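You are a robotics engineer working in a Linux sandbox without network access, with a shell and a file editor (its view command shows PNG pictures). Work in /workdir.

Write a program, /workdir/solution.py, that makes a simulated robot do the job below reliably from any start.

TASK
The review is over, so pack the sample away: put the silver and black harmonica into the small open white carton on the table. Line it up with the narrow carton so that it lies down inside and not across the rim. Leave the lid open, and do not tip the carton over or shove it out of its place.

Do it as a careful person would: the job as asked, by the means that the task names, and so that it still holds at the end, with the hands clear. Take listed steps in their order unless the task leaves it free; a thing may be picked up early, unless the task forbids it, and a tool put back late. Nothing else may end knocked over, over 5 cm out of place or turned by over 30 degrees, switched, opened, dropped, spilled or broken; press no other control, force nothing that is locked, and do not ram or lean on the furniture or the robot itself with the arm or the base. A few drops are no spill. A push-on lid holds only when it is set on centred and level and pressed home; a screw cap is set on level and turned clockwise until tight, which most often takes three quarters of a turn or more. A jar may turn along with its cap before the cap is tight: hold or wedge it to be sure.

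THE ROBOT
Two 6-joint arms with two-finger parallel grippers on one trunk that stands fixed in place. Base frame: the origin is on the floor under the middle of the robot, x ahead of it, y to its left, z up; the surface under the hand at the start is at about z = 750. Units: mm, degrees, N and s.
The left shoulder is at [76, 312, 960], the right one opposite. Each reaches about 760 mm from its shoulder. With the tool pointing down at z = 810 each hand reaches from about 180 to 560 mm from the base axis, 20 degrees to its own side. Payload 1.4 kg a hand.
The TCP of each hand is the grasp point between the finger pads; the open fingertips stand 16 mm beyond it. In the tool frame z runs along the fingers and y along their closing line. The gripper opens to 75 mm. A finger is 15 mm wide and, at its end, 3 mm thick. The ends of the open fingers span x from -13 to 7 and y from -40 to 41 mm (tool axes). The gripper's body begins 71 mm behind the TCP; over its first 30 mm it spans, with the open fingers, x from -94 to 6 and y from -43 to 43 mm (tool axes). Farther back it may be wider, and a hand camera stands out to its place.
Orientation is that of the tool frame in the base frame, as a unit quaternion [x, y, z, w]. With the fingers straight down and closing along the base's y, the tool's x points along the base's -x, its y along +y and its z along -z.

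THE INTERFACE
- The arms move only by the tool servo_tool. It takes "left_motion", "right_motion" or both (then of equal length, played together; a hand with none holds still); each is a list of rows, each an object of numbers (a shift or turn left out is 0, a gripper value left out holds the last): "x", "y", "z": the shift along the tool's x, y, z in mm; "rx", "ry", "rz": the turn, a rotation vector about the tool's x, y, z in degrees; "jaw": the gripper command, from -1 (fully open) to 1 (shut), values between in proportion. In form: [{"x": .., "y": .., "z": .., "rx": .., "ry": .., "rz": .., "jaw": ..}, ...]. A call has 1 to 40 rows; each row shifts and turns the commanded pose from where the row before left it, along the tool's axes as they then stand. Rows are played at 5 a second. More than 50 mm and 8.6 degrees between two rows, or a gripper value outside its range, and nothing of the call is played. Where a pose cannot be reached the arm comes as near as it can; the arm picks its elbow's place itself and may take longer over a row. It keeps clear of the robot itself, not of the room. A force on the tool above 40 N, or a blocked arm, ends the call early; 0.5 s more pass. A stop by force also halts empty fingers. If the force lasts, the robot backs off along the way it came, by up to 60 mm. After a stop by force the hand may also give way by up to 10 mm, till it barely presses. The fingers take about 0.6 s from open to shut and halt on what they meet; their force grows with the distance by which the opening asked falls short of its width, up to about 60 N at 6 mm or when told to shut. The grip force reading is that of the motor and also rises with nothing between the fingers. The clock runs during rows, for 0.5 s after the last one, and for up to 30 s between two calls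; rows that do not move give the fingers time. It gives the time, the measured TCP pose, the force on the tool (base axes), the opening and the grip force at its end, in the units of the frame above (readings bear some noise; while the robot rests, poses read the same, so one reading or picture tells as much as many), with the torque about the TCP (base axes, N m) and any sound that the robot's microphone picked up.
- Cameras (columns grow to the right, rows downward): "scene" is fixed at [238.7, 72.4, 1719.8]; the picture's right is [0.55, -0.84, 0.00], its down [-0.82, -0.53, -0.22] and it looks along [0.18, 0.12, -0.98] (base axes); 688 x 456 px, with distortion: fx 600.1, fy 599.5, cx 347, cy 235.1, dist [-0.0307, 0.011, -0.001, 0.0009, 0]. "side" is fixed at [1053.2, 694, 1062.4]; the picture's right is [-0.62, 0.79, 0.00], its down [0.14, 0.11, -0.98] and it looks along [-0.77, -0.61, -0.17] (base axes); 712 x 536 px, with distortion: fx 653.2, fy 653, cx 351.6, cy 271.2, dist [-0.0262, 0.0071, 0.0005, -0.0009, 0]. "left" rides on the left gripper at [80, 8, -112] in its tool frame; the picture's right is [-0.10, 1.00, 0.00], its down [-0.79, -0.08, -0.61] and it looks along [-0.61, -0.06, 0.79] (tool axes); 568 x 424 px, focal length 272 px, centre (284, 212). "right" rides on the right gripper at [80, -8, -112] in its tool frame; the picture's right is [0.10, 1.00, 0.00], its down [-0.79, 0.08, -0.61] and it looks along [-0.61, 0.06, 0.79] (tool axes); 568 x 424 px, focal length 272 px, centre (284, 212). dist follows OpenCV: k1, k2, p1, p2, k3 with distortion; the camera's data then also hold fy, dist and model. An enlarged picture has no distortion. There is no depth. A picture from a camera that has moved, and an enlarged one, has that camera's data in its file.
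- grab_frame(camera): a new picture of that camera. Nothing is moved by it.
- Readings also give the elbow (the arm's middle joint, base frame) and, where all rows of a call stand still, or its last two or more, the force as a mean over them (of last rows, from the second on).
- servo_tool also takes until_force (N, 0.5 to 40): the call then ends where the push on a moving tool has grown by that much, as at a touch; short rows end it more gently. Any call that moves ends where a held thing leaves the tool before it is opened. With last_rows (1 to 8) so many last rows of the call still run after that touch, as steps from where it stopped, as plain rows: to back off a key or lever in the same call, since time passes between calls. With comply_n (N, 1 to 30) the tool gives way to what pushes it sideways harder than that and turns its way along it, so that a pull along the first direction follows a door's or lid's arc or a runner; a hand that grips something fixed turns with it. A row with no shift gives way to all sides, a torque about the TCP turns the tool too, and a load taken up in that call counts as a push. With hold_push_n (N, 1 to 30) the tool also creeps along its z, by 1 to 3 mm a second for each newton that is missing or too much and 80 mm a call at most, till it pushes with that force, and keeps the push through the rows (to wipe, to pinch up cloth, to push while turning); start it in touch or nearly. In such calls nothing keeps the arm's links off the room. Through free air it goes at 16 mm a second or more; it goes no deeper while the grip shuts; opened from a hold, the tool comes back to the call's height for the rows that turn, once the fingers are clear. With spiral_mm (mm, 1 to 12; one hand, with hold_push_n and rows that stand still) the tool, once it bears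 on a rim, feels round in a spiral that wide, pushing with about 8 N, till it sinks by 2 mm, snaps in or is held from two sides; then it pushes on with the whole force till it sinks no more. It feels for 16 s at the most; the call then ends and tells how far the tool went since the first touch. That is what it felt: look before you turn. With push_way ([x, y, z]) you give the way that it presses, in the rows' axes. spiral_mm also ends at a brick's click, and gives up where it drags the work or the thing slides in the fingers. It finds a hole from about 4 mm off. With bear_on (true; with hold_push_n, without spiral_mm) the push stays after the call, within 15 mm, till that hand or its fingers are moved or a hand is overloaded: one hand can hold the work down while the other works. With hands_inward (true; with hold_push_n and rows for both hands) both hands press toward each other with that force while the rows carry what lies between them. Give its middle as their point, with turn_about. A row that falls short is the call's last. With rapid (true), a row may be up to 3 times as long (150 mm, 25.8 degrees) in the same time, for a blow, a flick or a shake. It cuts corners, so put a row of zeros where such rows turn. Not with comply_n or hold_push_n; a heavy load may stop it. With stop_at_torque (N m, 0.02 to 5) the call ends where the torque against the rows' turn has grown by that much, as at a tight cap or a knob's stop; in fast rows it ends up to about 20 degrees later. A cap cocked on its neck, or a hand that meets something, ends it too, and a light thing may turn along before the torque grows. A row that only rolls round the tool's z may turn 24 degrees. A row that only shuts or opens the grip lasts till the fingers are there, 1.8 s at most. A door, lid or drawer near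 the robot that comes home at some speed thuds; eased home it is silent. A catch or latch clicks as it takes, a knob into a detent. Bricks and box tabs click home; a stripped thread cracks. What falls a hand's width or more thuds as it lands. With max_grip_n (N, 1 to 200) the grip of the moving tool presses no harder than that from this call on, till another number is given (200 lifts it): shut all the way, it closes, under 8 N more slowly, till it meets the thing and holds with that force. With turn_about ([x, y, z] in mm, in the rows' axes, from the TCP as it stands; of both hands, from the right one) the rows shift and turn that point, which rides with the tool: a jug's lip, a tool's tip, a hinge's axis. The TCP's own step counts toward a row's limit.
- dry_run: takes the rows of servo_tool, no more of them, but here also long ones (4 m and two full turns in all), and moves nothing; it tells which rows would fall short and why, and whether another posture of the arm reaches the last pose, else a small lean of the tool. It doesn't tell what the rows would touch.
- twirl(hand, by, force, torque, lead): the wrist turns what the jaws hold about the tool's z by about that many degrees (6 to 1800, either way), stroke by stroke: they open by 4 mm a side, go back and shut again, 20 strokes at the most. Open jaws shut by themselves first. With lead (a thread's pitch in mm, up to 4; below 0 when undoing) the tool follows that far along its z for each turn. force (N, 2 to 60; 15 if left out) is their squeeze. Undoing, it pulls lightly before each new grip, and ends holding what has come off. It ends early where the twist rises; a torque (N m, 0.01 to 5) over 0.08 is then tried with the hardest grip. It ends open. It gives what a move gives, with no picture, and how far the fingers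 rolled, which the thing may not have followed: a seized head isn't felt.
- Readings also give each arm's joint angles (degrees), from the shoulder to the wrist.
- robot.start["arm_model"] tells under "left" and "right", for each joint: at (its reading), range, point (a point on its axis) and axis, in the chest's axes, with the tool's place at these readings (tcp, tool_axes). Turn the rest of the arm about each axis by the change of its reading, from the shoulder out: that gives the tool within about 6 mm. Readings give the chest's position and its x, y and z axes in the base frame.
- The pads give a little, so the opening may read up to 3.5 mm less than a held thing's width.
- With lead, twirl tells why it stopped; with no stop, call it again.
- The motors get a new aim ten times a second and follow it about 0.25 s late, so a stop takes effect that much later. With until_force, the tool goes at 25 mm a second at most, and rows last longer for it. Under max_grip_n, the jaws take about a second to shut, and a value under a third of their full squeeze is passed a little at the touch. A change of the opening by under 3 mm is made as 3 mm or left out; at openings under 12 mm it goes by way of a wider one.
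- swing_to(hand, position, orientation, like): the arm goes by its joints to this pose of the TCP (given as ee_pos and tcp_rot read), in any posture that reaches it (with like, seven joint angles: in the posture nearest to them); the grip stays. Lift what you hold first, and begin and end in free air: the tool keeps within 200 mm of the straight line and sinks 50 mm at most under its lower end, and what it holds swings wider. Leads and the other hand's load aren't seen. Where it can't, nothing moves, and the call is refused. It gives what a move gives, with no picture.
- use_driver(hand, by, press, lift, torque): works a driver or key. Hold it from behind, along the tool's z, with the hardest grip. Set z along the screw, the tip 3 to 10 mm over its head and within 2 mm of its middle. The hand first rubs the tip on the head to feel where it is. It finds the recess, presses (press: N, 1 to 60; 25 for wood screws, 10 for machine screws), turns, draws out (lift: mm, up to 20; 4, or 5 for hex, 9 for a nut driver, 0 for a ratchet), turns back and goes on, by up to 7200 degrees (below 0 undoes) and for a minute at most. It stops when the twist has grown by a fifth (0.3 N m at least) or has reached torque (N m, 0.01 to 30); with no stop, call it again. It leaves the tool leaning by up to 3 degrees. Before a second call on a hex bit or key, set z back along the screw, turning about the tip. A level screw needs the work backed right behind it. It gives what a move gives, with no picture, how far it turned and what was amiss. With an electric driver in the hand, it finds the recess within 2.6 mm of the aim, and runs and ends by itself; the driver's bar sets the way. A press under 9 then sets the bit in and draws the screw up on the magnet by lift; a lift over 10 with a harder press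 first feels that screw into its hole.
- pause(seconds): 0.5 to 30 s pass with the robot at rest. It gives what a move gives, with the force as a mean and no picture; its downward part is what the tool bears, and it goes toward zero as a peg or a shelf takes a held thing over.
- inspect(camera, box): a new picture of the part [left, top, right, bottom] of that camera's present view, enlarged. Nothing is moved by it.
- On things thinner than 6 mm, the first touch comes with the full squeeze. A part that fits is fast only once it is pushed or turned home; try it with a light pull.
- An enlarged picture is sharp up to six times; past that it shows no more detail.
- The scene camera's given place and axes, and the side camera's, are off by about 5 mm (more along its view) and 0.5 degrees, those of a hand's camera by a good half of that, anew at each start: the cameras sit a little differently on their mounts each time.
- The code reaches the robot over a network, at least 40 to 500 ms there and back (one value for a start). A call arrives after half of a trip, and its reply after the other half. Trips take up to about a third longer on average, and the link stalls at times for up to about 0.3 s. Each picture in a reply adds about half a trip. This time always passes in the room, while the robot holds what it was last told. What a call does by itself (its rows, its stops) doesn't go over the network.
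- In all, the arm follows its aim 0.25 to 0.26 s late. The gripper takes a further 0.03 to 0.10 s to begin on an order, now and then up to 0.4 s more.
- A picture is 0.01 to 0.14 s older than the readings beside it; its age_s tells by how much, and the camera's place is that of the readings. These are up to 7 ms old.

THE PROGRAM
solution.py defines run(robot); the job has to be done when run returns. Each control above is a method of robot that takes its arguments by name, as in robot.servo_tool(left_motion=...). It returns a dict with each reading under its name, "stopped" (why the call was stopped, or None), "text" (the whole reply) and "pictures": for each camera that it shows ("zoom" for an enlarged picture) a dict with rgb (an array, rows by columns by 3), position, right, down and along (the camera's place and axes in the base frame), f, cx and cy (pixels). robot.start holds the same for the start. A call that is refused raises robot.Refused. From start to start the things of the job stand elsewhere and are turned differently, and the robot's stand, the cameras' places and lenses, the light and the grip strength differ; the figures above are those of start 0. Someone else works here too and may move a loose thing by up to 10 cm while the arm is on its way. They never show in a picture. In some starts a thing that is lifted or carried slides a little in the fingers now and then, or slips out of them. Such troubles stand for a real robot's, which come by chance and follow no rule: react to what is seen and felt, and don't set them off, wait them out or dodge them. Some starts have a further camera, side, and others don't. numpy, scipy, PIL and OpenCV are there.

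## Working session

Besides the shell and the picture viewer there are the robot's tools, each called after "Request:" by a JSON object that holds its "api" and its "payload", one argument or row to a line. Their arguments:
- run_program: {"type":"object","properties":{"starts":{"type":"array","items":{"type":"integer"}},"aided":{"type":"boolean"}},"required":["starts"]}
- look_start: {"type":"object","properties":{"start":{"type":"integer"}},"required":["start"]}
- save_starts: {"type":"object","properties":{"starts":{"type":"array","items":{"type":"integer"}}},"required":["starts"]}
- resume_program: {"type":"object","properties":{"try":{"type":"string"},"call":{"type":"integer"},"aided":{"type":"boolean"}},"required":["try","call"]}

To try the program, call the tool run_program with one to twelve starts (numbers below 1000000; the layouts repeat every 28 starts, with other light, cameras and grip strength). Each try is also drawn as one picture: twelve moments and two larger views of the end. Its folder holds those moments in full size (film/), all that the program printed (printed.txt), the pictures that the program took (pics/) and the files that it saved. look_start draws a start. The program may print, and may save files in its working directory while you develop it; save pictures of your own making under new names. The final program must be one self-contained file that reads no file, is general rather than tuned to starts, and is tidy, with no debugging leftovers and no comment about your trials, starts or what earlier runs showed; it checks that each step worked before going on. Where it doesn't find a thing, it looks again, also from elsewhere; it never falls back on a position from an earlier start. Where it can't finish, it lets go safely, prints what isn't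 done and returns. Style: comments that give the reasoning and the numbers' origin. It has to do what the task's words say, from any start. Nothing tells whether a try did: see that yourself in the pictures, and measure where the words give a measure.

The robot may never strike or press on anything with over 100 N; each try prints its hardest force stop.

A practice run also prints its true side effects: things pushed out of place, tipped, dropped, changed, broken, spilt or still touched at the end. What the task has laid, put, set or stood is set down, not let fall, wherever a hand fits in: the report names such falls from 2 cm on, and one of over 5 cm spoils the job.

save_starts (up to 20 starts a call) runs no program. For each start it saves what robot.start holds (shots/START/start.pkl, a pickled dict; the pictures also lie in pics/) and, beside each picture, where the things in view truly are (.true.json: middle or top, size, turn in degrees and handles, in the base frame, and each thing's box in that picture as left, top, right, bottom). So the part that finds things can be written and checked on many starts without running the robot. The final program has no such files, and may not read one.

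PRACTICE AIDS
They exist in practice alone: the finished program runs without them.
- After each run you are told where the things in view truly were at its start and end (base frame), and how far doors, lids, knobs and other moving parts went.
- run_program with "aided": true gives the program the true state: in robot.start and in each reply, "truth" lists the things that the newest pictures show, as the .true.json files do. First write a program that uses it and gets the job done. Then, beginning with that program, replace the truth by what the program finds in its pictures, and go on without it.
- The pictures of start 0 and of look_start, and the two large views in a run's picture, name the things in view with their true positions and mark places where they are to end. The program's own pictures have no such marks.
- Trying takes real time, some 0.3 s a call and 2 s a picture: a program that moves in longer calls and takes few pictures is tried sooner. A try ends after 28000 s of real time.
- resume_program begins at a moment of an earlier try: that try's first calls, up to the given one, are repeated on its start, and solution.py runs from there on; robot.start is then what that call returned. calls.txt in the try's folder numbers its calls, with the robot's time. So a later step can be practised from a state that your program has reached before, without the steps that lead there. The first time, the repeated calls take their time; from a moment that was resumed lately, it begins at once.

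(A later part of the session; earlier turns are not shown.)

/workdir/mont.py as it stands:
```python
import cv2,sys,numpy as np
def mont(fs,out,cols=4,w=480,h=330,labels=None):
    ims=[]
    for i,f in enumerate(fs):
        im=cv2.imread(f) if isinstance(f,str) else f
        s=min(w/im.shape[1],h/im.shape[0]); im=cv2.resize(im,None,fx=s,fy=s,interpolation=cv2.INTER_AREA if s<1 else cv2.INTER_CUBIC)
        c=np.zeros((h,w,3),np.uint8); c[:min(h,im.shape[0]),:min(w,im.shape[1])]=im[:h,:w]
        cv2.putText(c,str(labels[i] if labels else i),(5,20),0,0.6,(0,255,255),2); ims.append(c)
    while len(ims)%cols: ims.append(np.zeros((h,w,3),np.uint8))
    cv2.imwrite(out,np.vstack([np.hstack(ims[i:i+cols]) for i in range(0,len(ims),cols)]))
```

View /workdir/pics/m0.png

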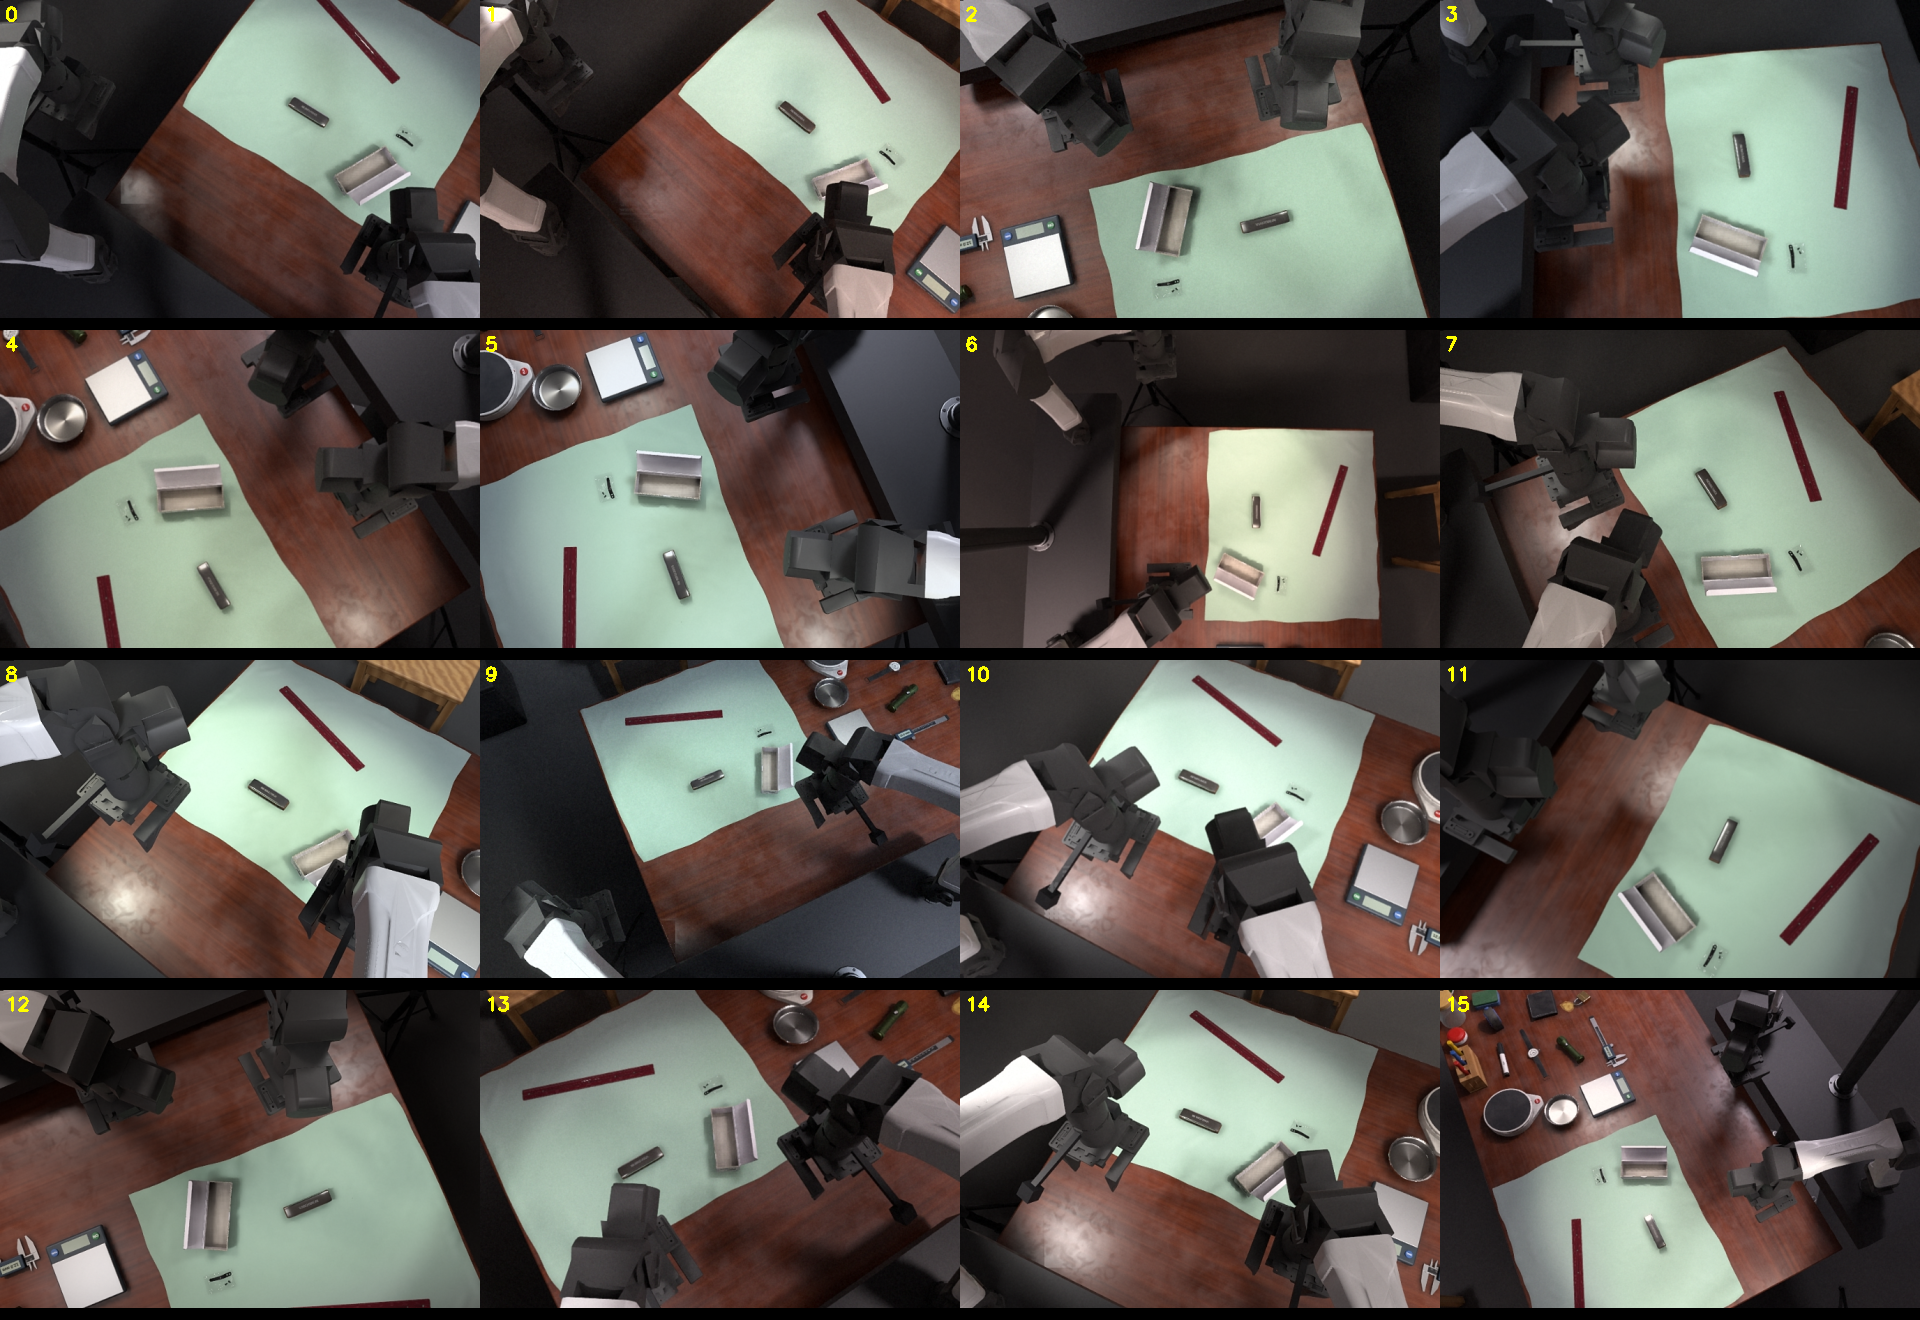

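View /workdir/pics/m1.png

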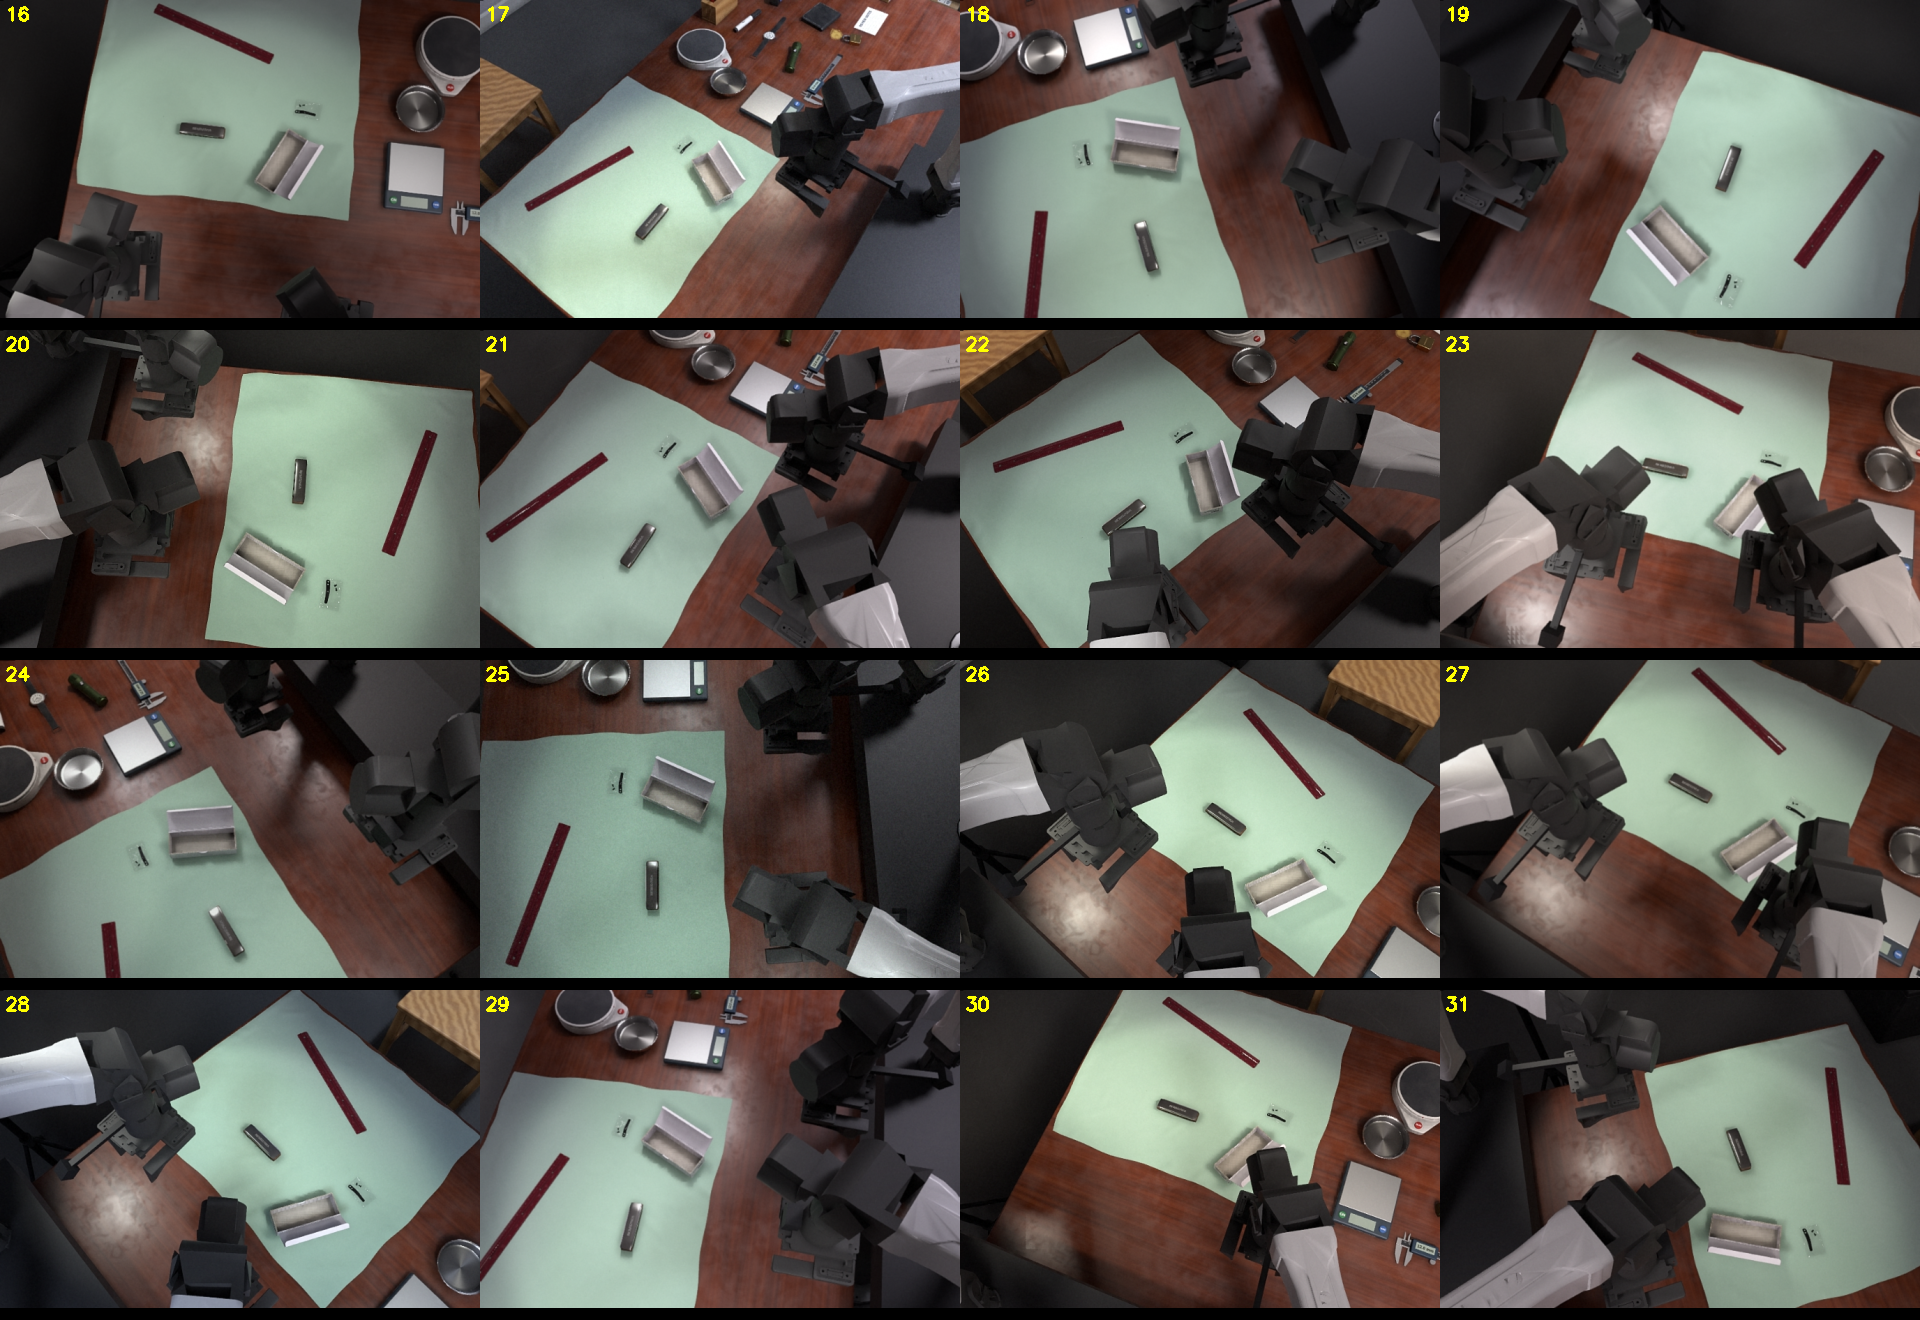

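```bash
cd /workdir; cat > solution.py <<'E'
import numpy as np, pickle, cv2
def proj(c,P):
    d=np.asarray(P,float)-c['position']; z=d@c['along']
    return np.array([c['cx']+c['f']*(d@c['right'])/z, c['cy']+c['f']*(d@c['down'])/z])
def run(robot):
    s=robot.start
    T={t['name']:t for t in s['truth']} if isinstance(s['truth'],list) else s['truth']
    print(type(s['truth']), str(s['truth'])[:600])
    out=[]
    for cam in ('scene','side'):
        c=s['pictures'][cam]
        for P,h in (([600,130,761],45),([545,-63,775],70)):
            u=proj(c,P)
            r=robot.inspect(camera=cam,box=[int(u[0]-h*1.3),int(u[1]-h),int(u[0]+h*1.3),int(u[1]+h)])
            z=r['pictures']['zoom']; print({k:(v.shape if k=='rgb' else v) for k,v in z.items()}, list(r), r['text'])
            out.append(z)
    c=s['pictures']['side']
    u=proj(c,np.array(s['left_ee_pos'])+[20,0,40]); h=70
    r=robot.inspect(camera='side',box=[int(u[0]-h*1.3),int(u[1]-h),int(min(711,u[0]+h*1.3)),int(u[1]+h)])
    r=robot.inspect(camera='left',box=[134,100,434,324]); z=r['pictures']['zoom']; print({k:(v.shape if k=='rgb' else v) for k,v in z.items()})
    r=robot.inspect(camera='left',box=[0,0,568,424]); z=r['pictures']['zoom']; print({k:(v.shape if k=='rgb' else v) for k,v in z.items()})
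    r=robot.inspect(camera='left',box=[200,150,300,250]); z=r['pictures']['zoom']; print({k:(v.shape if k=='rgb' else v) for k,v in z.items()})
    r=robot.servo_tool(left_motion=[{'jaw':0.2}]*4); print(r['text'], list(r['pictures']))
    r=robot.dry_run(left_motion=[{'x':-400,'y':-300,'z':150}]); print(r)
    r=robot.grab_frame(camera='left'); print(list(r),r['text'])
    r=robot.pause(seconds=0.5); print(list(r),r['text'])
E
cat > kin.py <<'E'
import numpy as np, pickle
from scipy.spatial.transform import Rotation as Ro
d=pickle.load(open('shots/0/start.pkl','rb'))
for h in ('left','right'):
    m=d['arm_model'][h]
    P=np.array(m['point']);A=np.array(m['axis']);q=np.array(m['at'])
    # bring to zero
    T=np.eye(4)
    for i in range(7):
        if not A[i].any(): continue
        R=Ro.from_rotvec(A[i]/np.linalg.norm(A[i])*np.radians(-q[i]+(90 if i==5 else 0))).as_matrix(); S=np.eye(4);S[:3,:3]=R;S[:3,3]=P[i]-R@P[i]
        print(h,i,(T[:3,:3]@P[i]+T[:3,3]).round(1),(T[:3,:3]@A[i]).round(3))
        T=T@S
    print((T[:3,:3]@m['tcp']+T[:3,3]).round(1),(T[:3,:3]@np.array(m['tool_axes']).T).round(3))
E
python3 kin.py
```

```text
left 0 [ 60.  300.  -40.9] [ 0.  0. -1.]
left 1 [ 80. 300.   0.] [-0.  1.  0.]
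left 3 [ 79.9 300.  264. ] [-0.  1. -0.]
left 4 [ 19.9 300.  509.1] [-0.  1. -0.]
left 5 [-19.6 300.  583.1] [-1. -0. -0.]
left 6 [ 19.9 300.  618.4] [ 0.  0. -1.]
[ 63.8 300.  749.4] [[ 1. -0. -0.]
 [ 0.  1. -0.]
 [ 0.  0.  1.]]
right 0 [  60.  -300.   -40.9] [0. 0. 1.]
right 1 [  80. -300.   -0.] [-0.  1.  0.]
right 3 [  80.  -299.9  264. ] [-0.  1. -0.]
right 4 [  20. -300.  509.] [-0.  1.  0.]
right 5 [ -19.5 -300.   583. ] [ 1.  0. -0.]
right 6 [  20.1 -300.   618.3] [0. 0. 1.]
[  64.  -300.   749.3] [[ 1. -0.  0.]
 [ 0.  1.  0.]
 [-0. -0.  1.]]
```

Request:
{"api": "run_program", "payload": {
  "starts": [0],
  "aided": true
}}

```text
start 0: the program ran to its end; ended at 6 s after 12 calls; force stops 0; side effects: none; picture: runs/003_start0/film.png
truly, at the start (base frame, mm): harmonica middle [600.0, 130.0, 761.0], turned -90.0 degrees; carton middle [550.0, -53.0, 765.0], turned -26.0 degrees; video light middle [171.0, 779.0, 879.0], turned -90.0 degrees; small carton lid middle [530.0, -93.0, 797.0], turned to 140.0 degrees (shut 0.0, open 150.0); scale power button middle [494.0, -304.0, 768.0], slid to -0.0 (shut 0.0, open 2.0); tare button middle [494.0, -396.0, 768.0], slid to -0.0 (shut 0.0, open 2.0); digital scale middle [550.0, -350.0, 760.0], turned -90.0 degrees; pocket clip middle [673.0, -98.0, 752.0], turned -94.0 degrees; zip bag middle [680.0, -103.0, 754.0], its own corners [[665.0, -69.0, 752.0], [657.0, -131.0, 754.0], [697.0, -135.0, 755.0], [703.0, -73.0, 755.0]], 100% lying open
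truly, at the end (base frame, mm): harmonica middle [600.0, 130.0, 761.0], turned -90.0 degrees; carton middle [550.0, -53.0, 765.0], turned -26.0 degrees; video light middle [171.0, 779.0, 879.0], turned -90.0 degrees; small carton lid middle [530.0, -93.0, 797.0], turned to 140.0 degrees (shut 0.0, open 150.0); scale power button middle [494.0, -304.0, 768.0], slid to -0.0 (shut 0.0, open 2.0); tare button middle [494.0, -396.0, 768.0], slid to -0.0 (shut 0.0, open 2.0); digital scale middle [550.0, -350.0, 760.0], turned -90.0 degrees; pocket clip middle [673.0, -98.0, 752.0], turned -94.0 degrees; zip bag middle [680.0, -103.0, 754.0], its own corners [[665.0, -69.0, 752.0], [657.0, -131.0, 754.0], [697.0, -135.0, 755.0], [703.0, -73.0, 755.0]], 100% lying open
truly, parts that move: small carton lid turns from 0 (shut) to 150 (open) degrees: 140 at the start, 140 to 140 on the way, 140 at the end; scale power button slides from 0 (shut) to 2 (open) mm: -0 at the start, -0 to -0 on the way, -0 at the end; tare button slides from 0 (shut) to 2 (open) mm: -0 at the start, -0 to -0 on the way, -0 at the end
.0, 1758.0], 'yaw': -90.0, 'tilt': 0, 'foot_top_z': [0.0, 1758.0]}, {'name': 'small carton lid', 'centre': [530.0, -93.0, 797.0], 'handles': [[523.0, -108.0, 811.0]], 'moves': 'turns', 'axis': [0.9, -0.44, 0.0], 'pivot': [539.0, -75.0, 780.0], 'now': 140.0, 'shut_open': [0.0, 150.0]}, {'name': 'scale power button', 'centre': [494.0, -304.0, 768.0], 'handles': [[494.0, -304.0, 771.0]], 'moves': 'slides', 'axis': [0.0, 0.0, -1.0], 'now': -0.0, 'shut_open': [0.0, 2.0]}, {'name': 'tare button', 'centre': [494.0, -396.0, 768.0], 'handles': [[494.0, -396.0, 771.0]], 'moves': 'slides', 'axis': [0.0, 0.0, -1.0], 'now': -0.0, 'shut_open': [0.0, 2.0]}, {'name': 'digital scale',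 'centre': [550.0, -350.0, 760.0], 'size': [128.0, 150.0, 21.0], 'yaw': -90.0, 'tilt': 0, 'foot_top_z': [750.0, 771.0]}, {'name': 'pocket clip', 'centre': [673.0, -98.0, 752.0], 'size': [48.0, 9.0, 2.0], 'yaw': -94.0, 'tilt': 0, 'foot_top_z': [751.0, 753.0]}, {'name': 'zip bag', 'centre': [680.0, -103.0, 754.0], 'corners': [[703.0, -73.0, 755.0], [665.0, -69.0, 752.0], [657.0, -131.0, 754.0], [697.0, -135.0, 755.0]], 'top_z': 757.0, 'own_corners': [[665.0, -69.0, 752.0], [657.0, -131.0, 754.0], [697.0, -135.0, 755.0], [703.0, -73.0, 755.0]], 'lies_open': 1.0}], 'pictures': {}}
['stopped', 'text', 'taken', 'truth', 'pictures'] taken
['stopped', 'text', 'clock', 'left_ee_pos', 'left_tcp_rot', 'left_contact_force', 'left_mean force', 'left_moment', 'left_finger_gap', 'left_grasp_force', 'left_joint angles', 'left_elbow', 'right_ee_pos', 'right_tcp_rot', 'right_contact_force', 'right_mean force', 'right_moment', 'right_finger_gap', 'right_grasp_force', 'right_joint angles', 'right_elbow', 'chest position', 'chest axes', 'truth', 'pictures'] clock: 6.3
left_ee_pos: [251.0, 475.6, 969.6]
left_tcp_rot: [-0.001, 1.0, 0.005, -0.002]
left_contact_force: [-1.1, 0.1, 0.0]
left_mean force: [-0.02, 0.04, -0.16]
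left_moment: [0.0, -0.03, 0.01]
left_finger_gap: 30.2
left_grasp_force: 0.1
left_joint angles: [-36.5, 4.6, 0.0, 102.3, 73.1, 90.5, -36.4]
left_elbow: [93.0, 324.0, 1223.1]
right_ee_pos: [310.2, -122.2, 970.3]
right_tcp_rot: [-0.001, 1.0, 0.005, 0.003]
right_contact_force: [0.3, 0.1, -0.9]
right_mean force: [-0.24, 0.38, 0.08]
right_moment: [0.01, -0.01, -0.01]
right_finger_gap: 74.9
right_grasp_force: 0.0
right_joint angles: [30.9, 15.2, 0.0, 89.5, 74.8, 89.6, 30.8]
right_elbow: [136.0, -254.1, 1215.0]
chest position: [0.0, 0.1, 959.9]
chest axes: [[1.0, 0.0, 0.0], [0.0, 1.0, 0.0], [0.0, 0.0, 1.0]]
```

```bash
cd /workdir; ls runs/003_start0 runs/003_start0/pics; cut -c1-420 runs/003_start0/printed.txt | grep -v "^left_\|^right_\|^chest" | head -40; cat runs/003_start0/calls.txt | cut -c1-200
python3 -c "
from mont import *
import glob
fs=sorted(glob.glob('runs/003_start0/pics/*zoom*.png')); print(fs)
mont(fs[:4],'pics/m0.png',cols=2,w=800,h=600)
mont(fs[4:],'pics/m1.png',cols=2,w=800,h=600)
"
```

```text
runs/003_start0:
calls.txt
film
film.png
pics
printed.txt
solution.py

runs/003_start0/pics:
000_left.json
000_left.png
000_right.json
000_right.png
000_scene.json
000_scene.png
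000_side.json
000_side.png
001_zoom.json
001_zoom.png
002_zoom.json
002_zoom.png
003_zoom.json
003_zoom.png
004_zoom.json
004_zoom.png
005_zoom.json
005_zoom.png
006_zoom.json
006_zoom.png
007_zoom.json
007_zoom.png
008_zoom.json
008_zoom.png
011_left.json
011_left.png
<class 'list'> [{'name': 'harmonica', 'centre': [600.0, 130.0, 761.0], 'size': [102.0, 28.0, 21.0], 'yaw': -90.0, 'tilt': 0, 'foot_top_z': [751.0, 772.0]}, {'name': 'carton', 'centre': [550.0, -53.0, 765.0], 'size': [140.0, 50.0, 29.0], 'yaw': -26.0, 'tilt': 0, 'foot_top_z': [751.0, 779.0]}, {'name': 'video light', 'centre': [171.0, 779.0, 879.0], 'size': [469.0, 494.0, 1758.0], 'yaw': -90.0, 'tilt': 0, 'foot_top_z':
{'position': array([ 238.7,   72.4, 1719.8]), 'right': array([ 0.5471, -0.8371,  0.    ]), 'down': array([-0.817 , -0.534 , -0.2177]), 'along': array([ 0.1822,  0.1191, -0.976 ]), 'f': 3006.3, 'cx': -100.2, 'cy': 578.2, 'age_s': 0.114, 'rgb': (452, 688, 3)} ['stopped', 'text', '5.01 times; it has an f, cx and cy of its own', 'truth', 'pictures'] 5.01 times; it has an f, cx and cy of its own
{'position': array([ 238.7,   72.4, 1719.8]), 'right': array([ 0.5471, -0.8371,  0.    ]), 'down': array([-0.817 , -0.534 , -0.2177]), 'along': array([ 0.1822,  0.1191, -0.976 ]), 'f': 1926.1, 'cx': -220.0, 'cy': 171.0, 'age_s': 0.085, 'rgb': (452, 688, 3)} ['stopped', 'text', '3.21 times; it has an f, cx and cy of its own', 'truth', 'pictures'] 3.21 times; it has an f, cx and cy of its own
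{'position': array([1053.2,  694. , 1062.4]), 'right': array([-0.6186,  0.7857,  0.    ]), 'down': array([ 0.1356,  0.1067, -0.985 ]), 'along': array([-0.774 , -0.6093, -0.1725]), 'f': 3881.4, 'cx': 1208.4, 'cy': -641.1, 'age_s': 0.097, 'rgb': (539, 712, 3)} ['stopped', 'text', '5.94 times; it has an f, cx and cy of its own', 'truth', 'pictures'] 5.94 times; it has an f, cx and cy of its own
{'position': array([1053.2,  694. , 1062.4]), 'right': array([-0.6186,  0.7857,  0.    ]), 'down': array([ 0.1356,  0.1067, -0.985 ]), 'along': array([-0.774 , -0.6093, -0.1725]), 'f': 2497.9, 'cx': 1133.4, 'cy': -98.8, 'age_s': 0.084, 'rgb': (539, 712, 3)} ['stopped', 'text', '3.82 times; it has an f, cx and cy of its own', 'truth', 'pictures'] 3.82 times; it has an f, cx and cy of its own
{'position': array([ 172.5,  481.6, 1081.9]), 'right': array([0.0952, 0.9954, 0.0071]), 'down': array([ 0.7894, -0.0799,  0.6087]), 'along': array([ 0.6065, -0.0524, -0.7933]), 'f': 514.8, 'cx': 284.0, 'cy': 212.0, 'age_s': 0.038, 'rgb': (424, 568, 3)}
{'position': array([ 172.5,  481.6, 1081.9]), 'right': array([0.0952, 0.9954, 0.0071]), 'down': array([ 0.7894, -0.0799,  0.6087]), 'along': array([ 0.6065, -0.0524, -0.7933]), 'f': 272.0, 'cx': 284.0, 'cy': 212.0, 'age_s': 0.022, 'rgb': (424, 568, 3)}
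{'position': array([ 172.5,  481.6, 1082. ]), 'right': array([0.0952, 0.9954, 0.0071]), 'down': array([ 0.7894, -0.0799,  0.6087]), 'along': array([ 0.6065, -0.0524, -0.7933]), 'f': 1153.1, 'cx': 428.2, 'cy': 262.9, 'age_s': 0.039, 'rgb': (424, 568, 3)}
clock: 4.5
left joints allow a turn about the tool's z of: [80.0, -160.0]
{'stopped': None, 'text': 'left hand would fall short: row 1 (row 1: joint 4 at its end (1 is at the shoulder); short by 156.0 mm and 0.0 degrees; no clear posture reaches the last pose from here)', 'left hand would fall short': 'row 1 (row 1: joint 4 at its end (1 is at the shoulder); short by 156.0 mm and 0.0 degrees; no clear posture reaches the last pose from here)', 'truth': [{'name': 'harmonica', 'centre': [600
['stopped', 'text', 'taken', 'truth', 'pictures'] taken
['stopped', 'text', 'clock', 'left_ee_pos', 'left_tcp_rot', 'left_contact_force', 'left_mean force', 'left_moment', 'left_finger_gap', 'left_grasp_force', 'left_joint angles', 'left_elbow', 'right_ee_pos', 'right_tcp_rot', 'right_contact_force', 'right_mean force', 'right_moment', 'right_finger_gap', 'right_grasp_force', 'right_joint angles', 'right_elbow', 'chest position', 'chest axes', 'truth', 'pictures'] clock: 
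1 0.2 s inspect
2 0.6 s inspect
3 0.9 s inspect
4 1.2 s inspect
5 1.6 s inspect
6 1.9 s inspect
7 2.3 s inspect
8 2.6 s inspect
9 4.5 s servo_tool
10 4.7 s dry_run
11 5.0 s grab_frame
12 6.3 s pause
['runs/003_start0/pics/001_zoom.png', 'runs/003_start0/pics/002_zoom.png', 'runs/003_start0/pics/003_zoom.png', 'runs/003_start0/pics/004_zoom.png', 'runs/003_start0/pics/005_zoom.png', 'runs/003_start0/pics/006_zoom.png', 'runs/003_start0/pics/007_zoom.png', 'runs/003_start0/pics/008_zoom.png']
```

View /workdir/pics/m0.png

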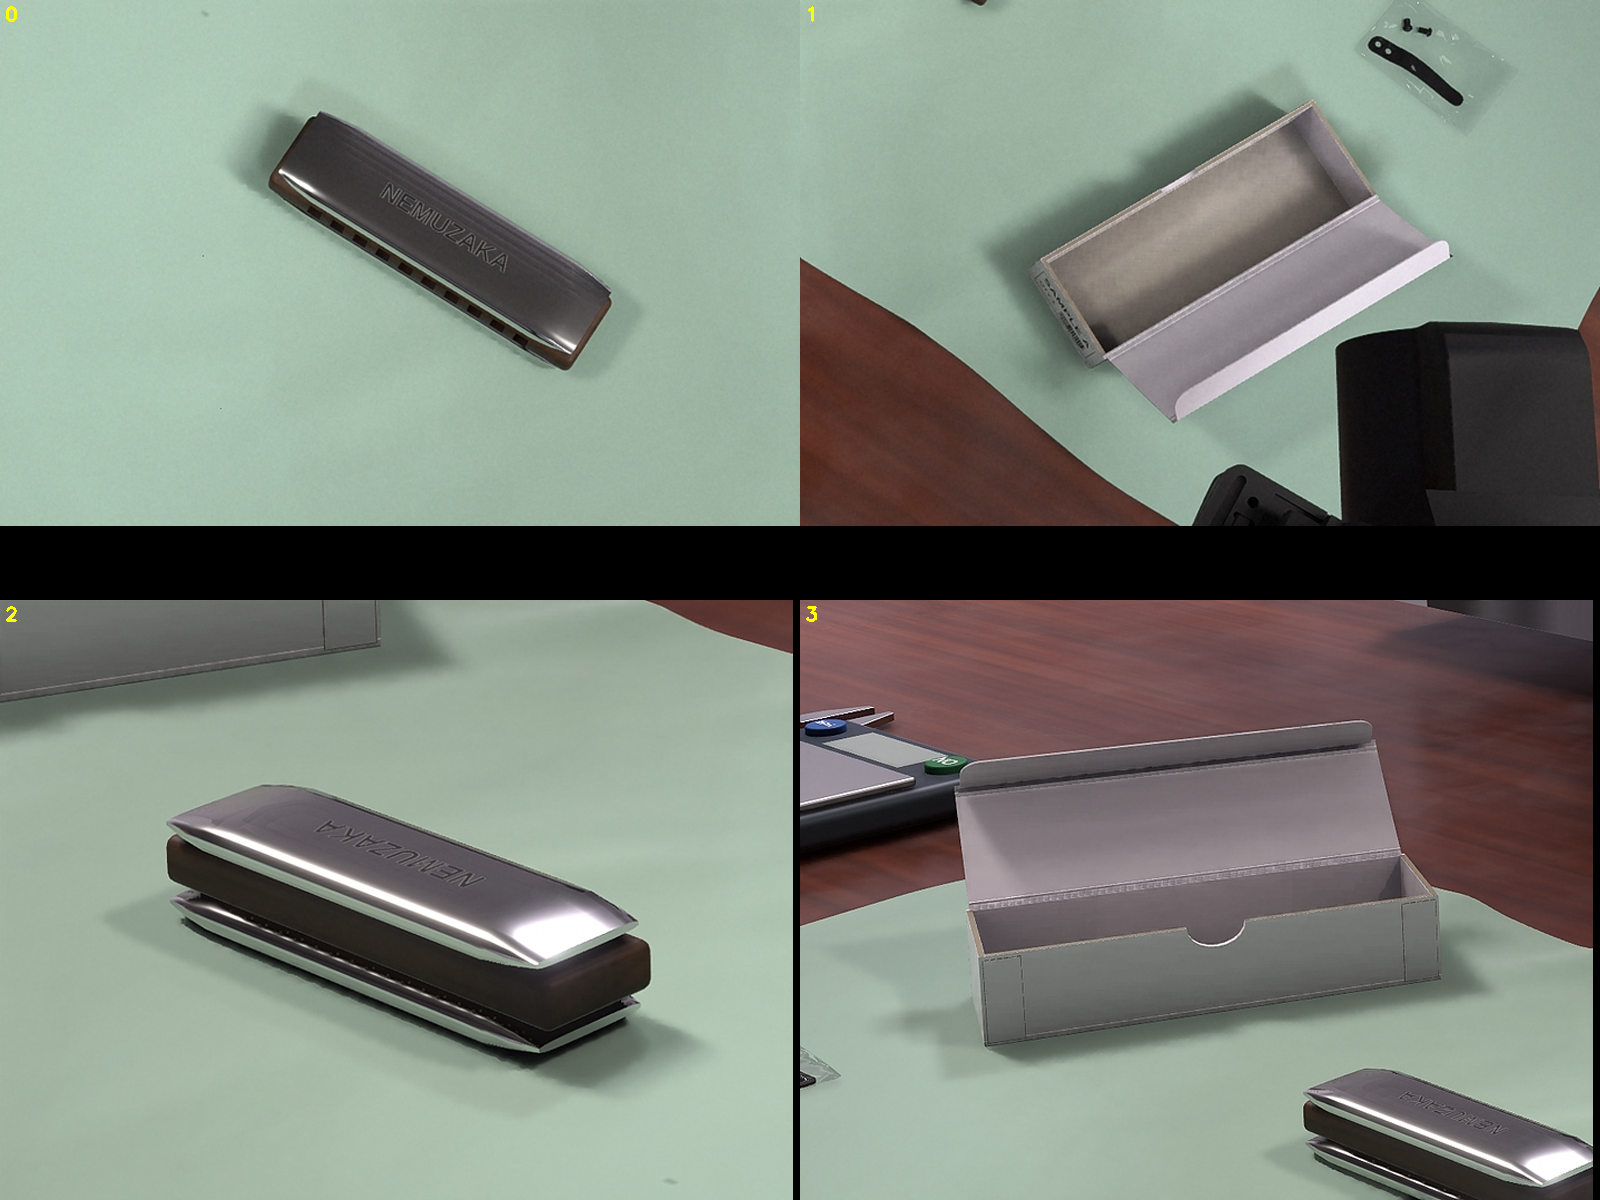

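View /workdir/pics/m1.png

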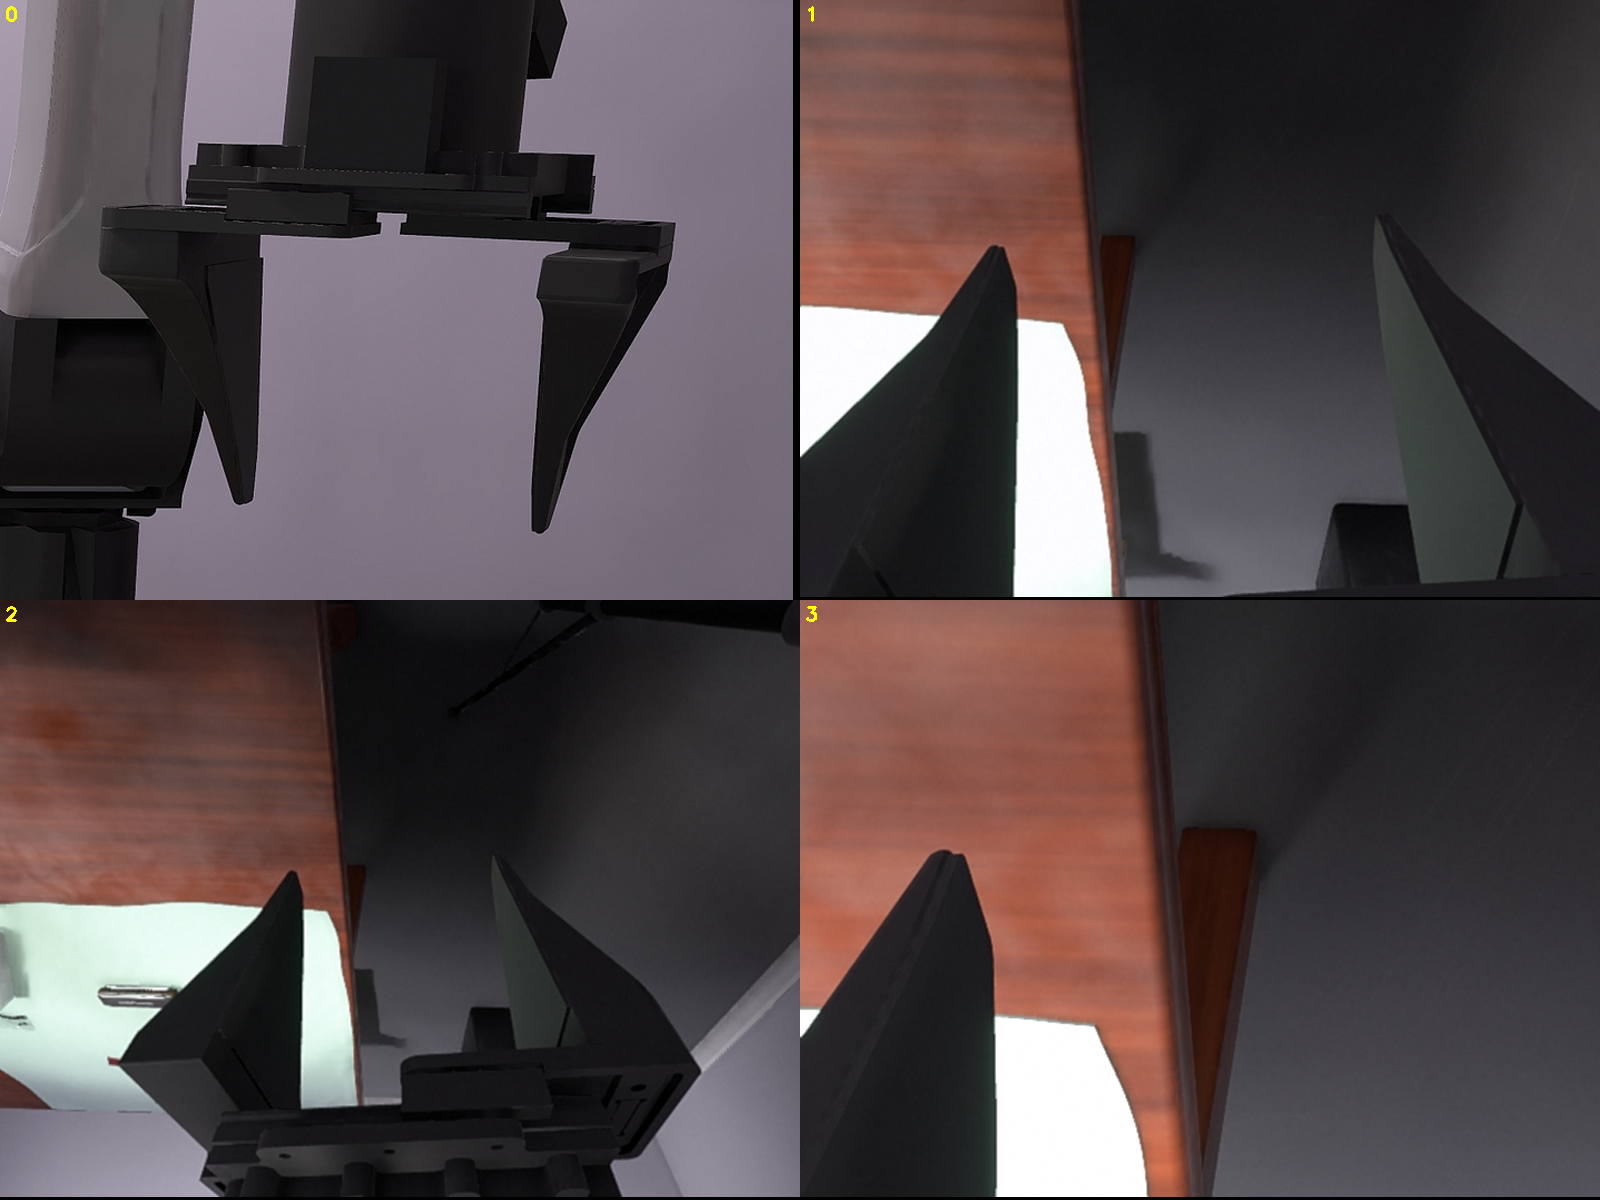

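```bash
cd /workdir; cat > kin.py <<'E'
import numpy as np, pickle
from scipy.spatial.transform import Rotation as Ro
def rot(ax,deg): return Ro.from_rotvec(np.array(ax,float)*np.radians(deg)).as_matrix()
def ik(side,p,R):
    W=p-R@[44,0,166.3]-[60,300*side,960]
    q1=np.arctan2(W[1],W[0]); Rl=rot([0,0,1],-np.degrees(q1))@R
    z=Rl[:,2]; a=np.arctan2(z[0],z[2])%(2*np.pi); b=-np.arcsin(z[1])
    r=np.hypot(W[0],W[1])-20-74*np.sin(a); h=W[2]-74*np.cos(a)
    D=np.hypot(r,h)
    M=(rot([0,1,0],np.degrees(a))@rot([1,0,0],np.degrees(b))).T@Rl
    q6=np.degrees(np.arctan2(M[1,0],M[0,0]))
    c=np.clip((D*D-264**2-252.3**2)/(2*264*252.3),-1,1); e=np.arccos(c)
    q2=np.arctan2(r,h)-np.arctan2(252.3*np.sin(e),264+252.3*np.cos(e))
    q3=np.degrees(e)+13.76
    return 516.3-D,np.degrees(q1),np.degrees(q2),q3,np.degrees(a-q2)-q3,np.degrees(b),q6
def tool(yaw,pitch,roll):
    # yaw: way the fingers lean (tool x points against it)
    return rot([0,0,1],yaw)@rot([1,0,0],roll)@rot([0,1,0],-pitch)@np.diag([-1.,1,-1])
def ok(s,m=12): return s[0]>m and abs(s[4])<84 and abs(s[6])<113 and s[2]<114
if __name__=='__main__':
    print(np.round(ik(1,np.array([251.1,475.6,969.6]),tool(0,0,0)),1))
    for dx,dy in((0,0),(50,0),(0,-50),(0,-100),(0,50),(50,50)):
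      for nm,P,yaw,off in(('H',(600,130,772),-90,0),('C',(550,-53,777),-26,15)):
        for side in(1,-1):
          for fl in(0,180):
            out=[]
            for pitch in(-30,-15,0,10,20,30,40):
                best=None
                for roll in sorted(range(-45,46),key=abs):
                  for o in (-off,0,off):
                    p=np.array(P)+[dx,dy,0]+o*np.array([np.cos(np.radians(yaw)),np.sin(np.radians(yaw)),0])
                    if all(ok(ik(side,p+[0,0,h],tool(yaw+fl,pitch,roll))) for h in(0,50)): best=roll;break
                  if best is not None:break
                out.append(best)
            if any(o is not None for o in out): print((dx,dy),nm,'L' if side>0 else 'R',yaw+fl,out)
E
python3 kin.py
cat > err.py <<'E'
import pickle,json,numpy as np,itertools
from kin import rot
for s in range(14):
    d=pickle.load(open(f'shots/{s}/start.pkl','rb')); o=[]
    for cam in('left','right','scene'):
        c=d['pictures'][cam]
        for t in json.load(open(f'shots/{s}/pics/000_{cam}.true.json'))['things']:
            if t['name'] in('harmonica',) or (t['name']=='carton' and cam=='right'):
                P=np.array([np.array(k)*t['size']/2 for k in itertools.product((-1,1),repeat=3)])@rot([0,0,1],t['yaw']).T+t['centre']-c['position']
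                u=np.c_[c['cx']+c['f']*(P@c['right'])/(P@c['along']),c['cy']+c['f']*(P@c['down'])/(P@c['along'])]
                o.append((cam,t['name'][0],(np.array(t.get('box',[0]*4))-np.r_[u.min(0),u.max(0)]).round(0).astype(int).tolist()))
    print(s,o)
E
python3 err.py
```

```text
[145.9  36.8   4.7 102.1  73.2  -0.   36.8]
(0, 0) H L -90 [41, 26, 18, 14, 10, 8, 6]
(0, 0) H L 90 [-6, -7, -10, -13, -17, None, None]
(0, 0) H R 90 [None, None, None, None, None, -41, -34]
(0, 0) C L -26 [None, None, None, None, None, 0, 0]
(0, 0) C R -26 [None, 35, 17, 9, 2, 0, 0]
(0, 0) C R 154 [-36, None, None, None, None, None, None]
(50, 0) H L -90 [None, 39, 29, 25, 22, 20, 19]
(50, 0) H L 90 [-20, -20, -22, -25, -28, None, None]
(50, 0) C L -26 [None, None, None, None, None, None, 0]
(50, 0) C R -26 [None, None, 33, 23, 14, 7, 0]
(50, 0) C R 154 [-45, None, None, None, None, None, None]
(0, -50) H L -90 [None, 35, 24, 18, 14, 11, 8]
(0, -50) H L 90 [-6, -10, -14, -18, None, None, None]
(0, -50) H R -90 [38, None, None, None, None, None, None]
(0, -50) H R 90 [None, None, None, None, -37, -30, -24]
(0, -50) C L -26 [None, None, None, None, None, -28, 0]
(0, -50) C R -26 [None, 32, 12, 3, 0, 0, 0]
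(0, -100) H L -90 [None, None, 32, 25, 19, 15, 11]
(0, -100) H L 90 [-9, -13, -32, None, None, None, None]
(0, -100) H R -90 [19, 35, None, None, None, None, None]
(0, -100) H R 90 [None, None, -44, -35, -28, -22, -17]
(0, -100) C L -26 [None, None, None, None, None, None, -18]
(0, -100) C R -26 [None, 31, 8, 0, 0, 0, 0]
(0, 50) H L -90 [30, 19, 13, 10, 8, 7, 6]
(0, 50) H L 90 [-6, -6, -8, -10, -13, -16, None]
(0, 50) C L -26 [None, None, None, None, -26, 0, 0]
(0, 50) C R -26 [None, 39, 23, 15, 9, 3, 0]
(0, 50) C R 154 [0, -33, None, None, None, None, None]
(50, 50) H L -90 [45, 32, 25, 22, 20, 18, 18]
(50, 50) H L 90 [-21, -19, -20, -21, -24, -28, None]
(50, 50) C L -26 [None, None, None, None, None, None, 0]
(50, 50) C R -26 [None, None, 38, 28, 21, 14, 8]
(50, 50) C R 154 [-32, -44, None, None, None, None, None]
0 [('left', 'h', [-24, -15, -28, -19]), ('right', 'h', [-374, -261, -438, -284]), ('right', 'c', [5, 8, -2, 8]), ('scene', 'h', [8, -2, 4, -7])]
1 [('left', 'h', [-105, -305, -163, -325]), ('right', 'h', [-359, -279, -418, -300]), ('right', 'c', [11, -2, 11, -2]), ('scene', 'h', [3, 3, -1, -3])]
2 [('left', 'h', [-4, 4, -5, 3]), ('right', 'h', [-374, -263, -437, -285]), ('right', 'c', [1, 1, -3, 0]), ('scene', 'h', [1, 0, -2, -3])]
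3 [('left', 'h', [-11, 13, -12, 13]), ('right', 'h', [-1, 9, -31, 6]), ('right', 'c', [-1, 5, 0, 4]), ('scene', 'h', [-1, 9, -5, 5])]
4 [('left', 'h', [3, -4, 3, -5]), ('right', 'h', [-359, -279, -418, -300]), ('right', 'c', [-12, 0, -11, -3]), ('scene', 'h', [3, -3, -1, -6])]
5 [('left', 'h', [-3, 4, -4, 0]), ('right', 'h', [-355, -252, -415, -274]), ('right', 'c', [6, 0, 5, -1]), ('scene', 'h', [0, 0, -5, -3])]
6 [('left', 'h', [-3, -17, -11, -22]), ('right', 'h', [-5, 4, -52, -1]), ('right', 'c', [-5, 1, -3, -1]), ('scene', 'h', [1, -6, -1, -6])]
7 [('left', 'h', [2, 9, 2, 9]), ('right', 'h', [-339, -274, -398, -295]), ('right', 'c', [12, 11, 14, 12]), ('scene', 'h', [5, 8, 3, 3])]
8 [('left', 'h', [10, -6, 8, -11]), ('right', 'h', [55, 24, 16, 21]), ('right', 'c', [12, 39, -26, 11]), ('scene', 'h', [8, 4, 6, -2])]
9 [('left', 'h', [14, 5, -24, 0]), ('right', 'h', [-343, -259, -406, -282]), ('right', 'c', [2, 2, 3, 3]), ('scene', 'h', [1, 0, -1, -3])]
10 [('left', 'h', [5, -9, 3, -14]), ('right', 'h', [-345, -262, -400, -282]), ('right', 'c', [0, 0, 2, 0]), ('scene', 'h', [1, 0, -1, -5])]
11 [('left', 'h', [0, 8, 0, 6]), ('right', 'h', [1, 0, -46, -6]), ('right', 'c', [0, -1, 0, -1]), ('scene', 'h', [-1, 9, -6, 1])]
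12 [('left', 'h', [-8, -7, -10, -13]), ('right', 'h', [-355, -277, -414, -299]), ('right', 'c', [-4, -3, -4, -5]), ('scene', 'h', [3, 12, 0, 8])]
13 [('left', 'h', [0, -3, -2, -9]), ('right', 'h', [49, 0, 4, -7]), ('right', 'c', [6, -2, -4, -3]), ('scene', 'h', [0, 4, -4, 0])]
```

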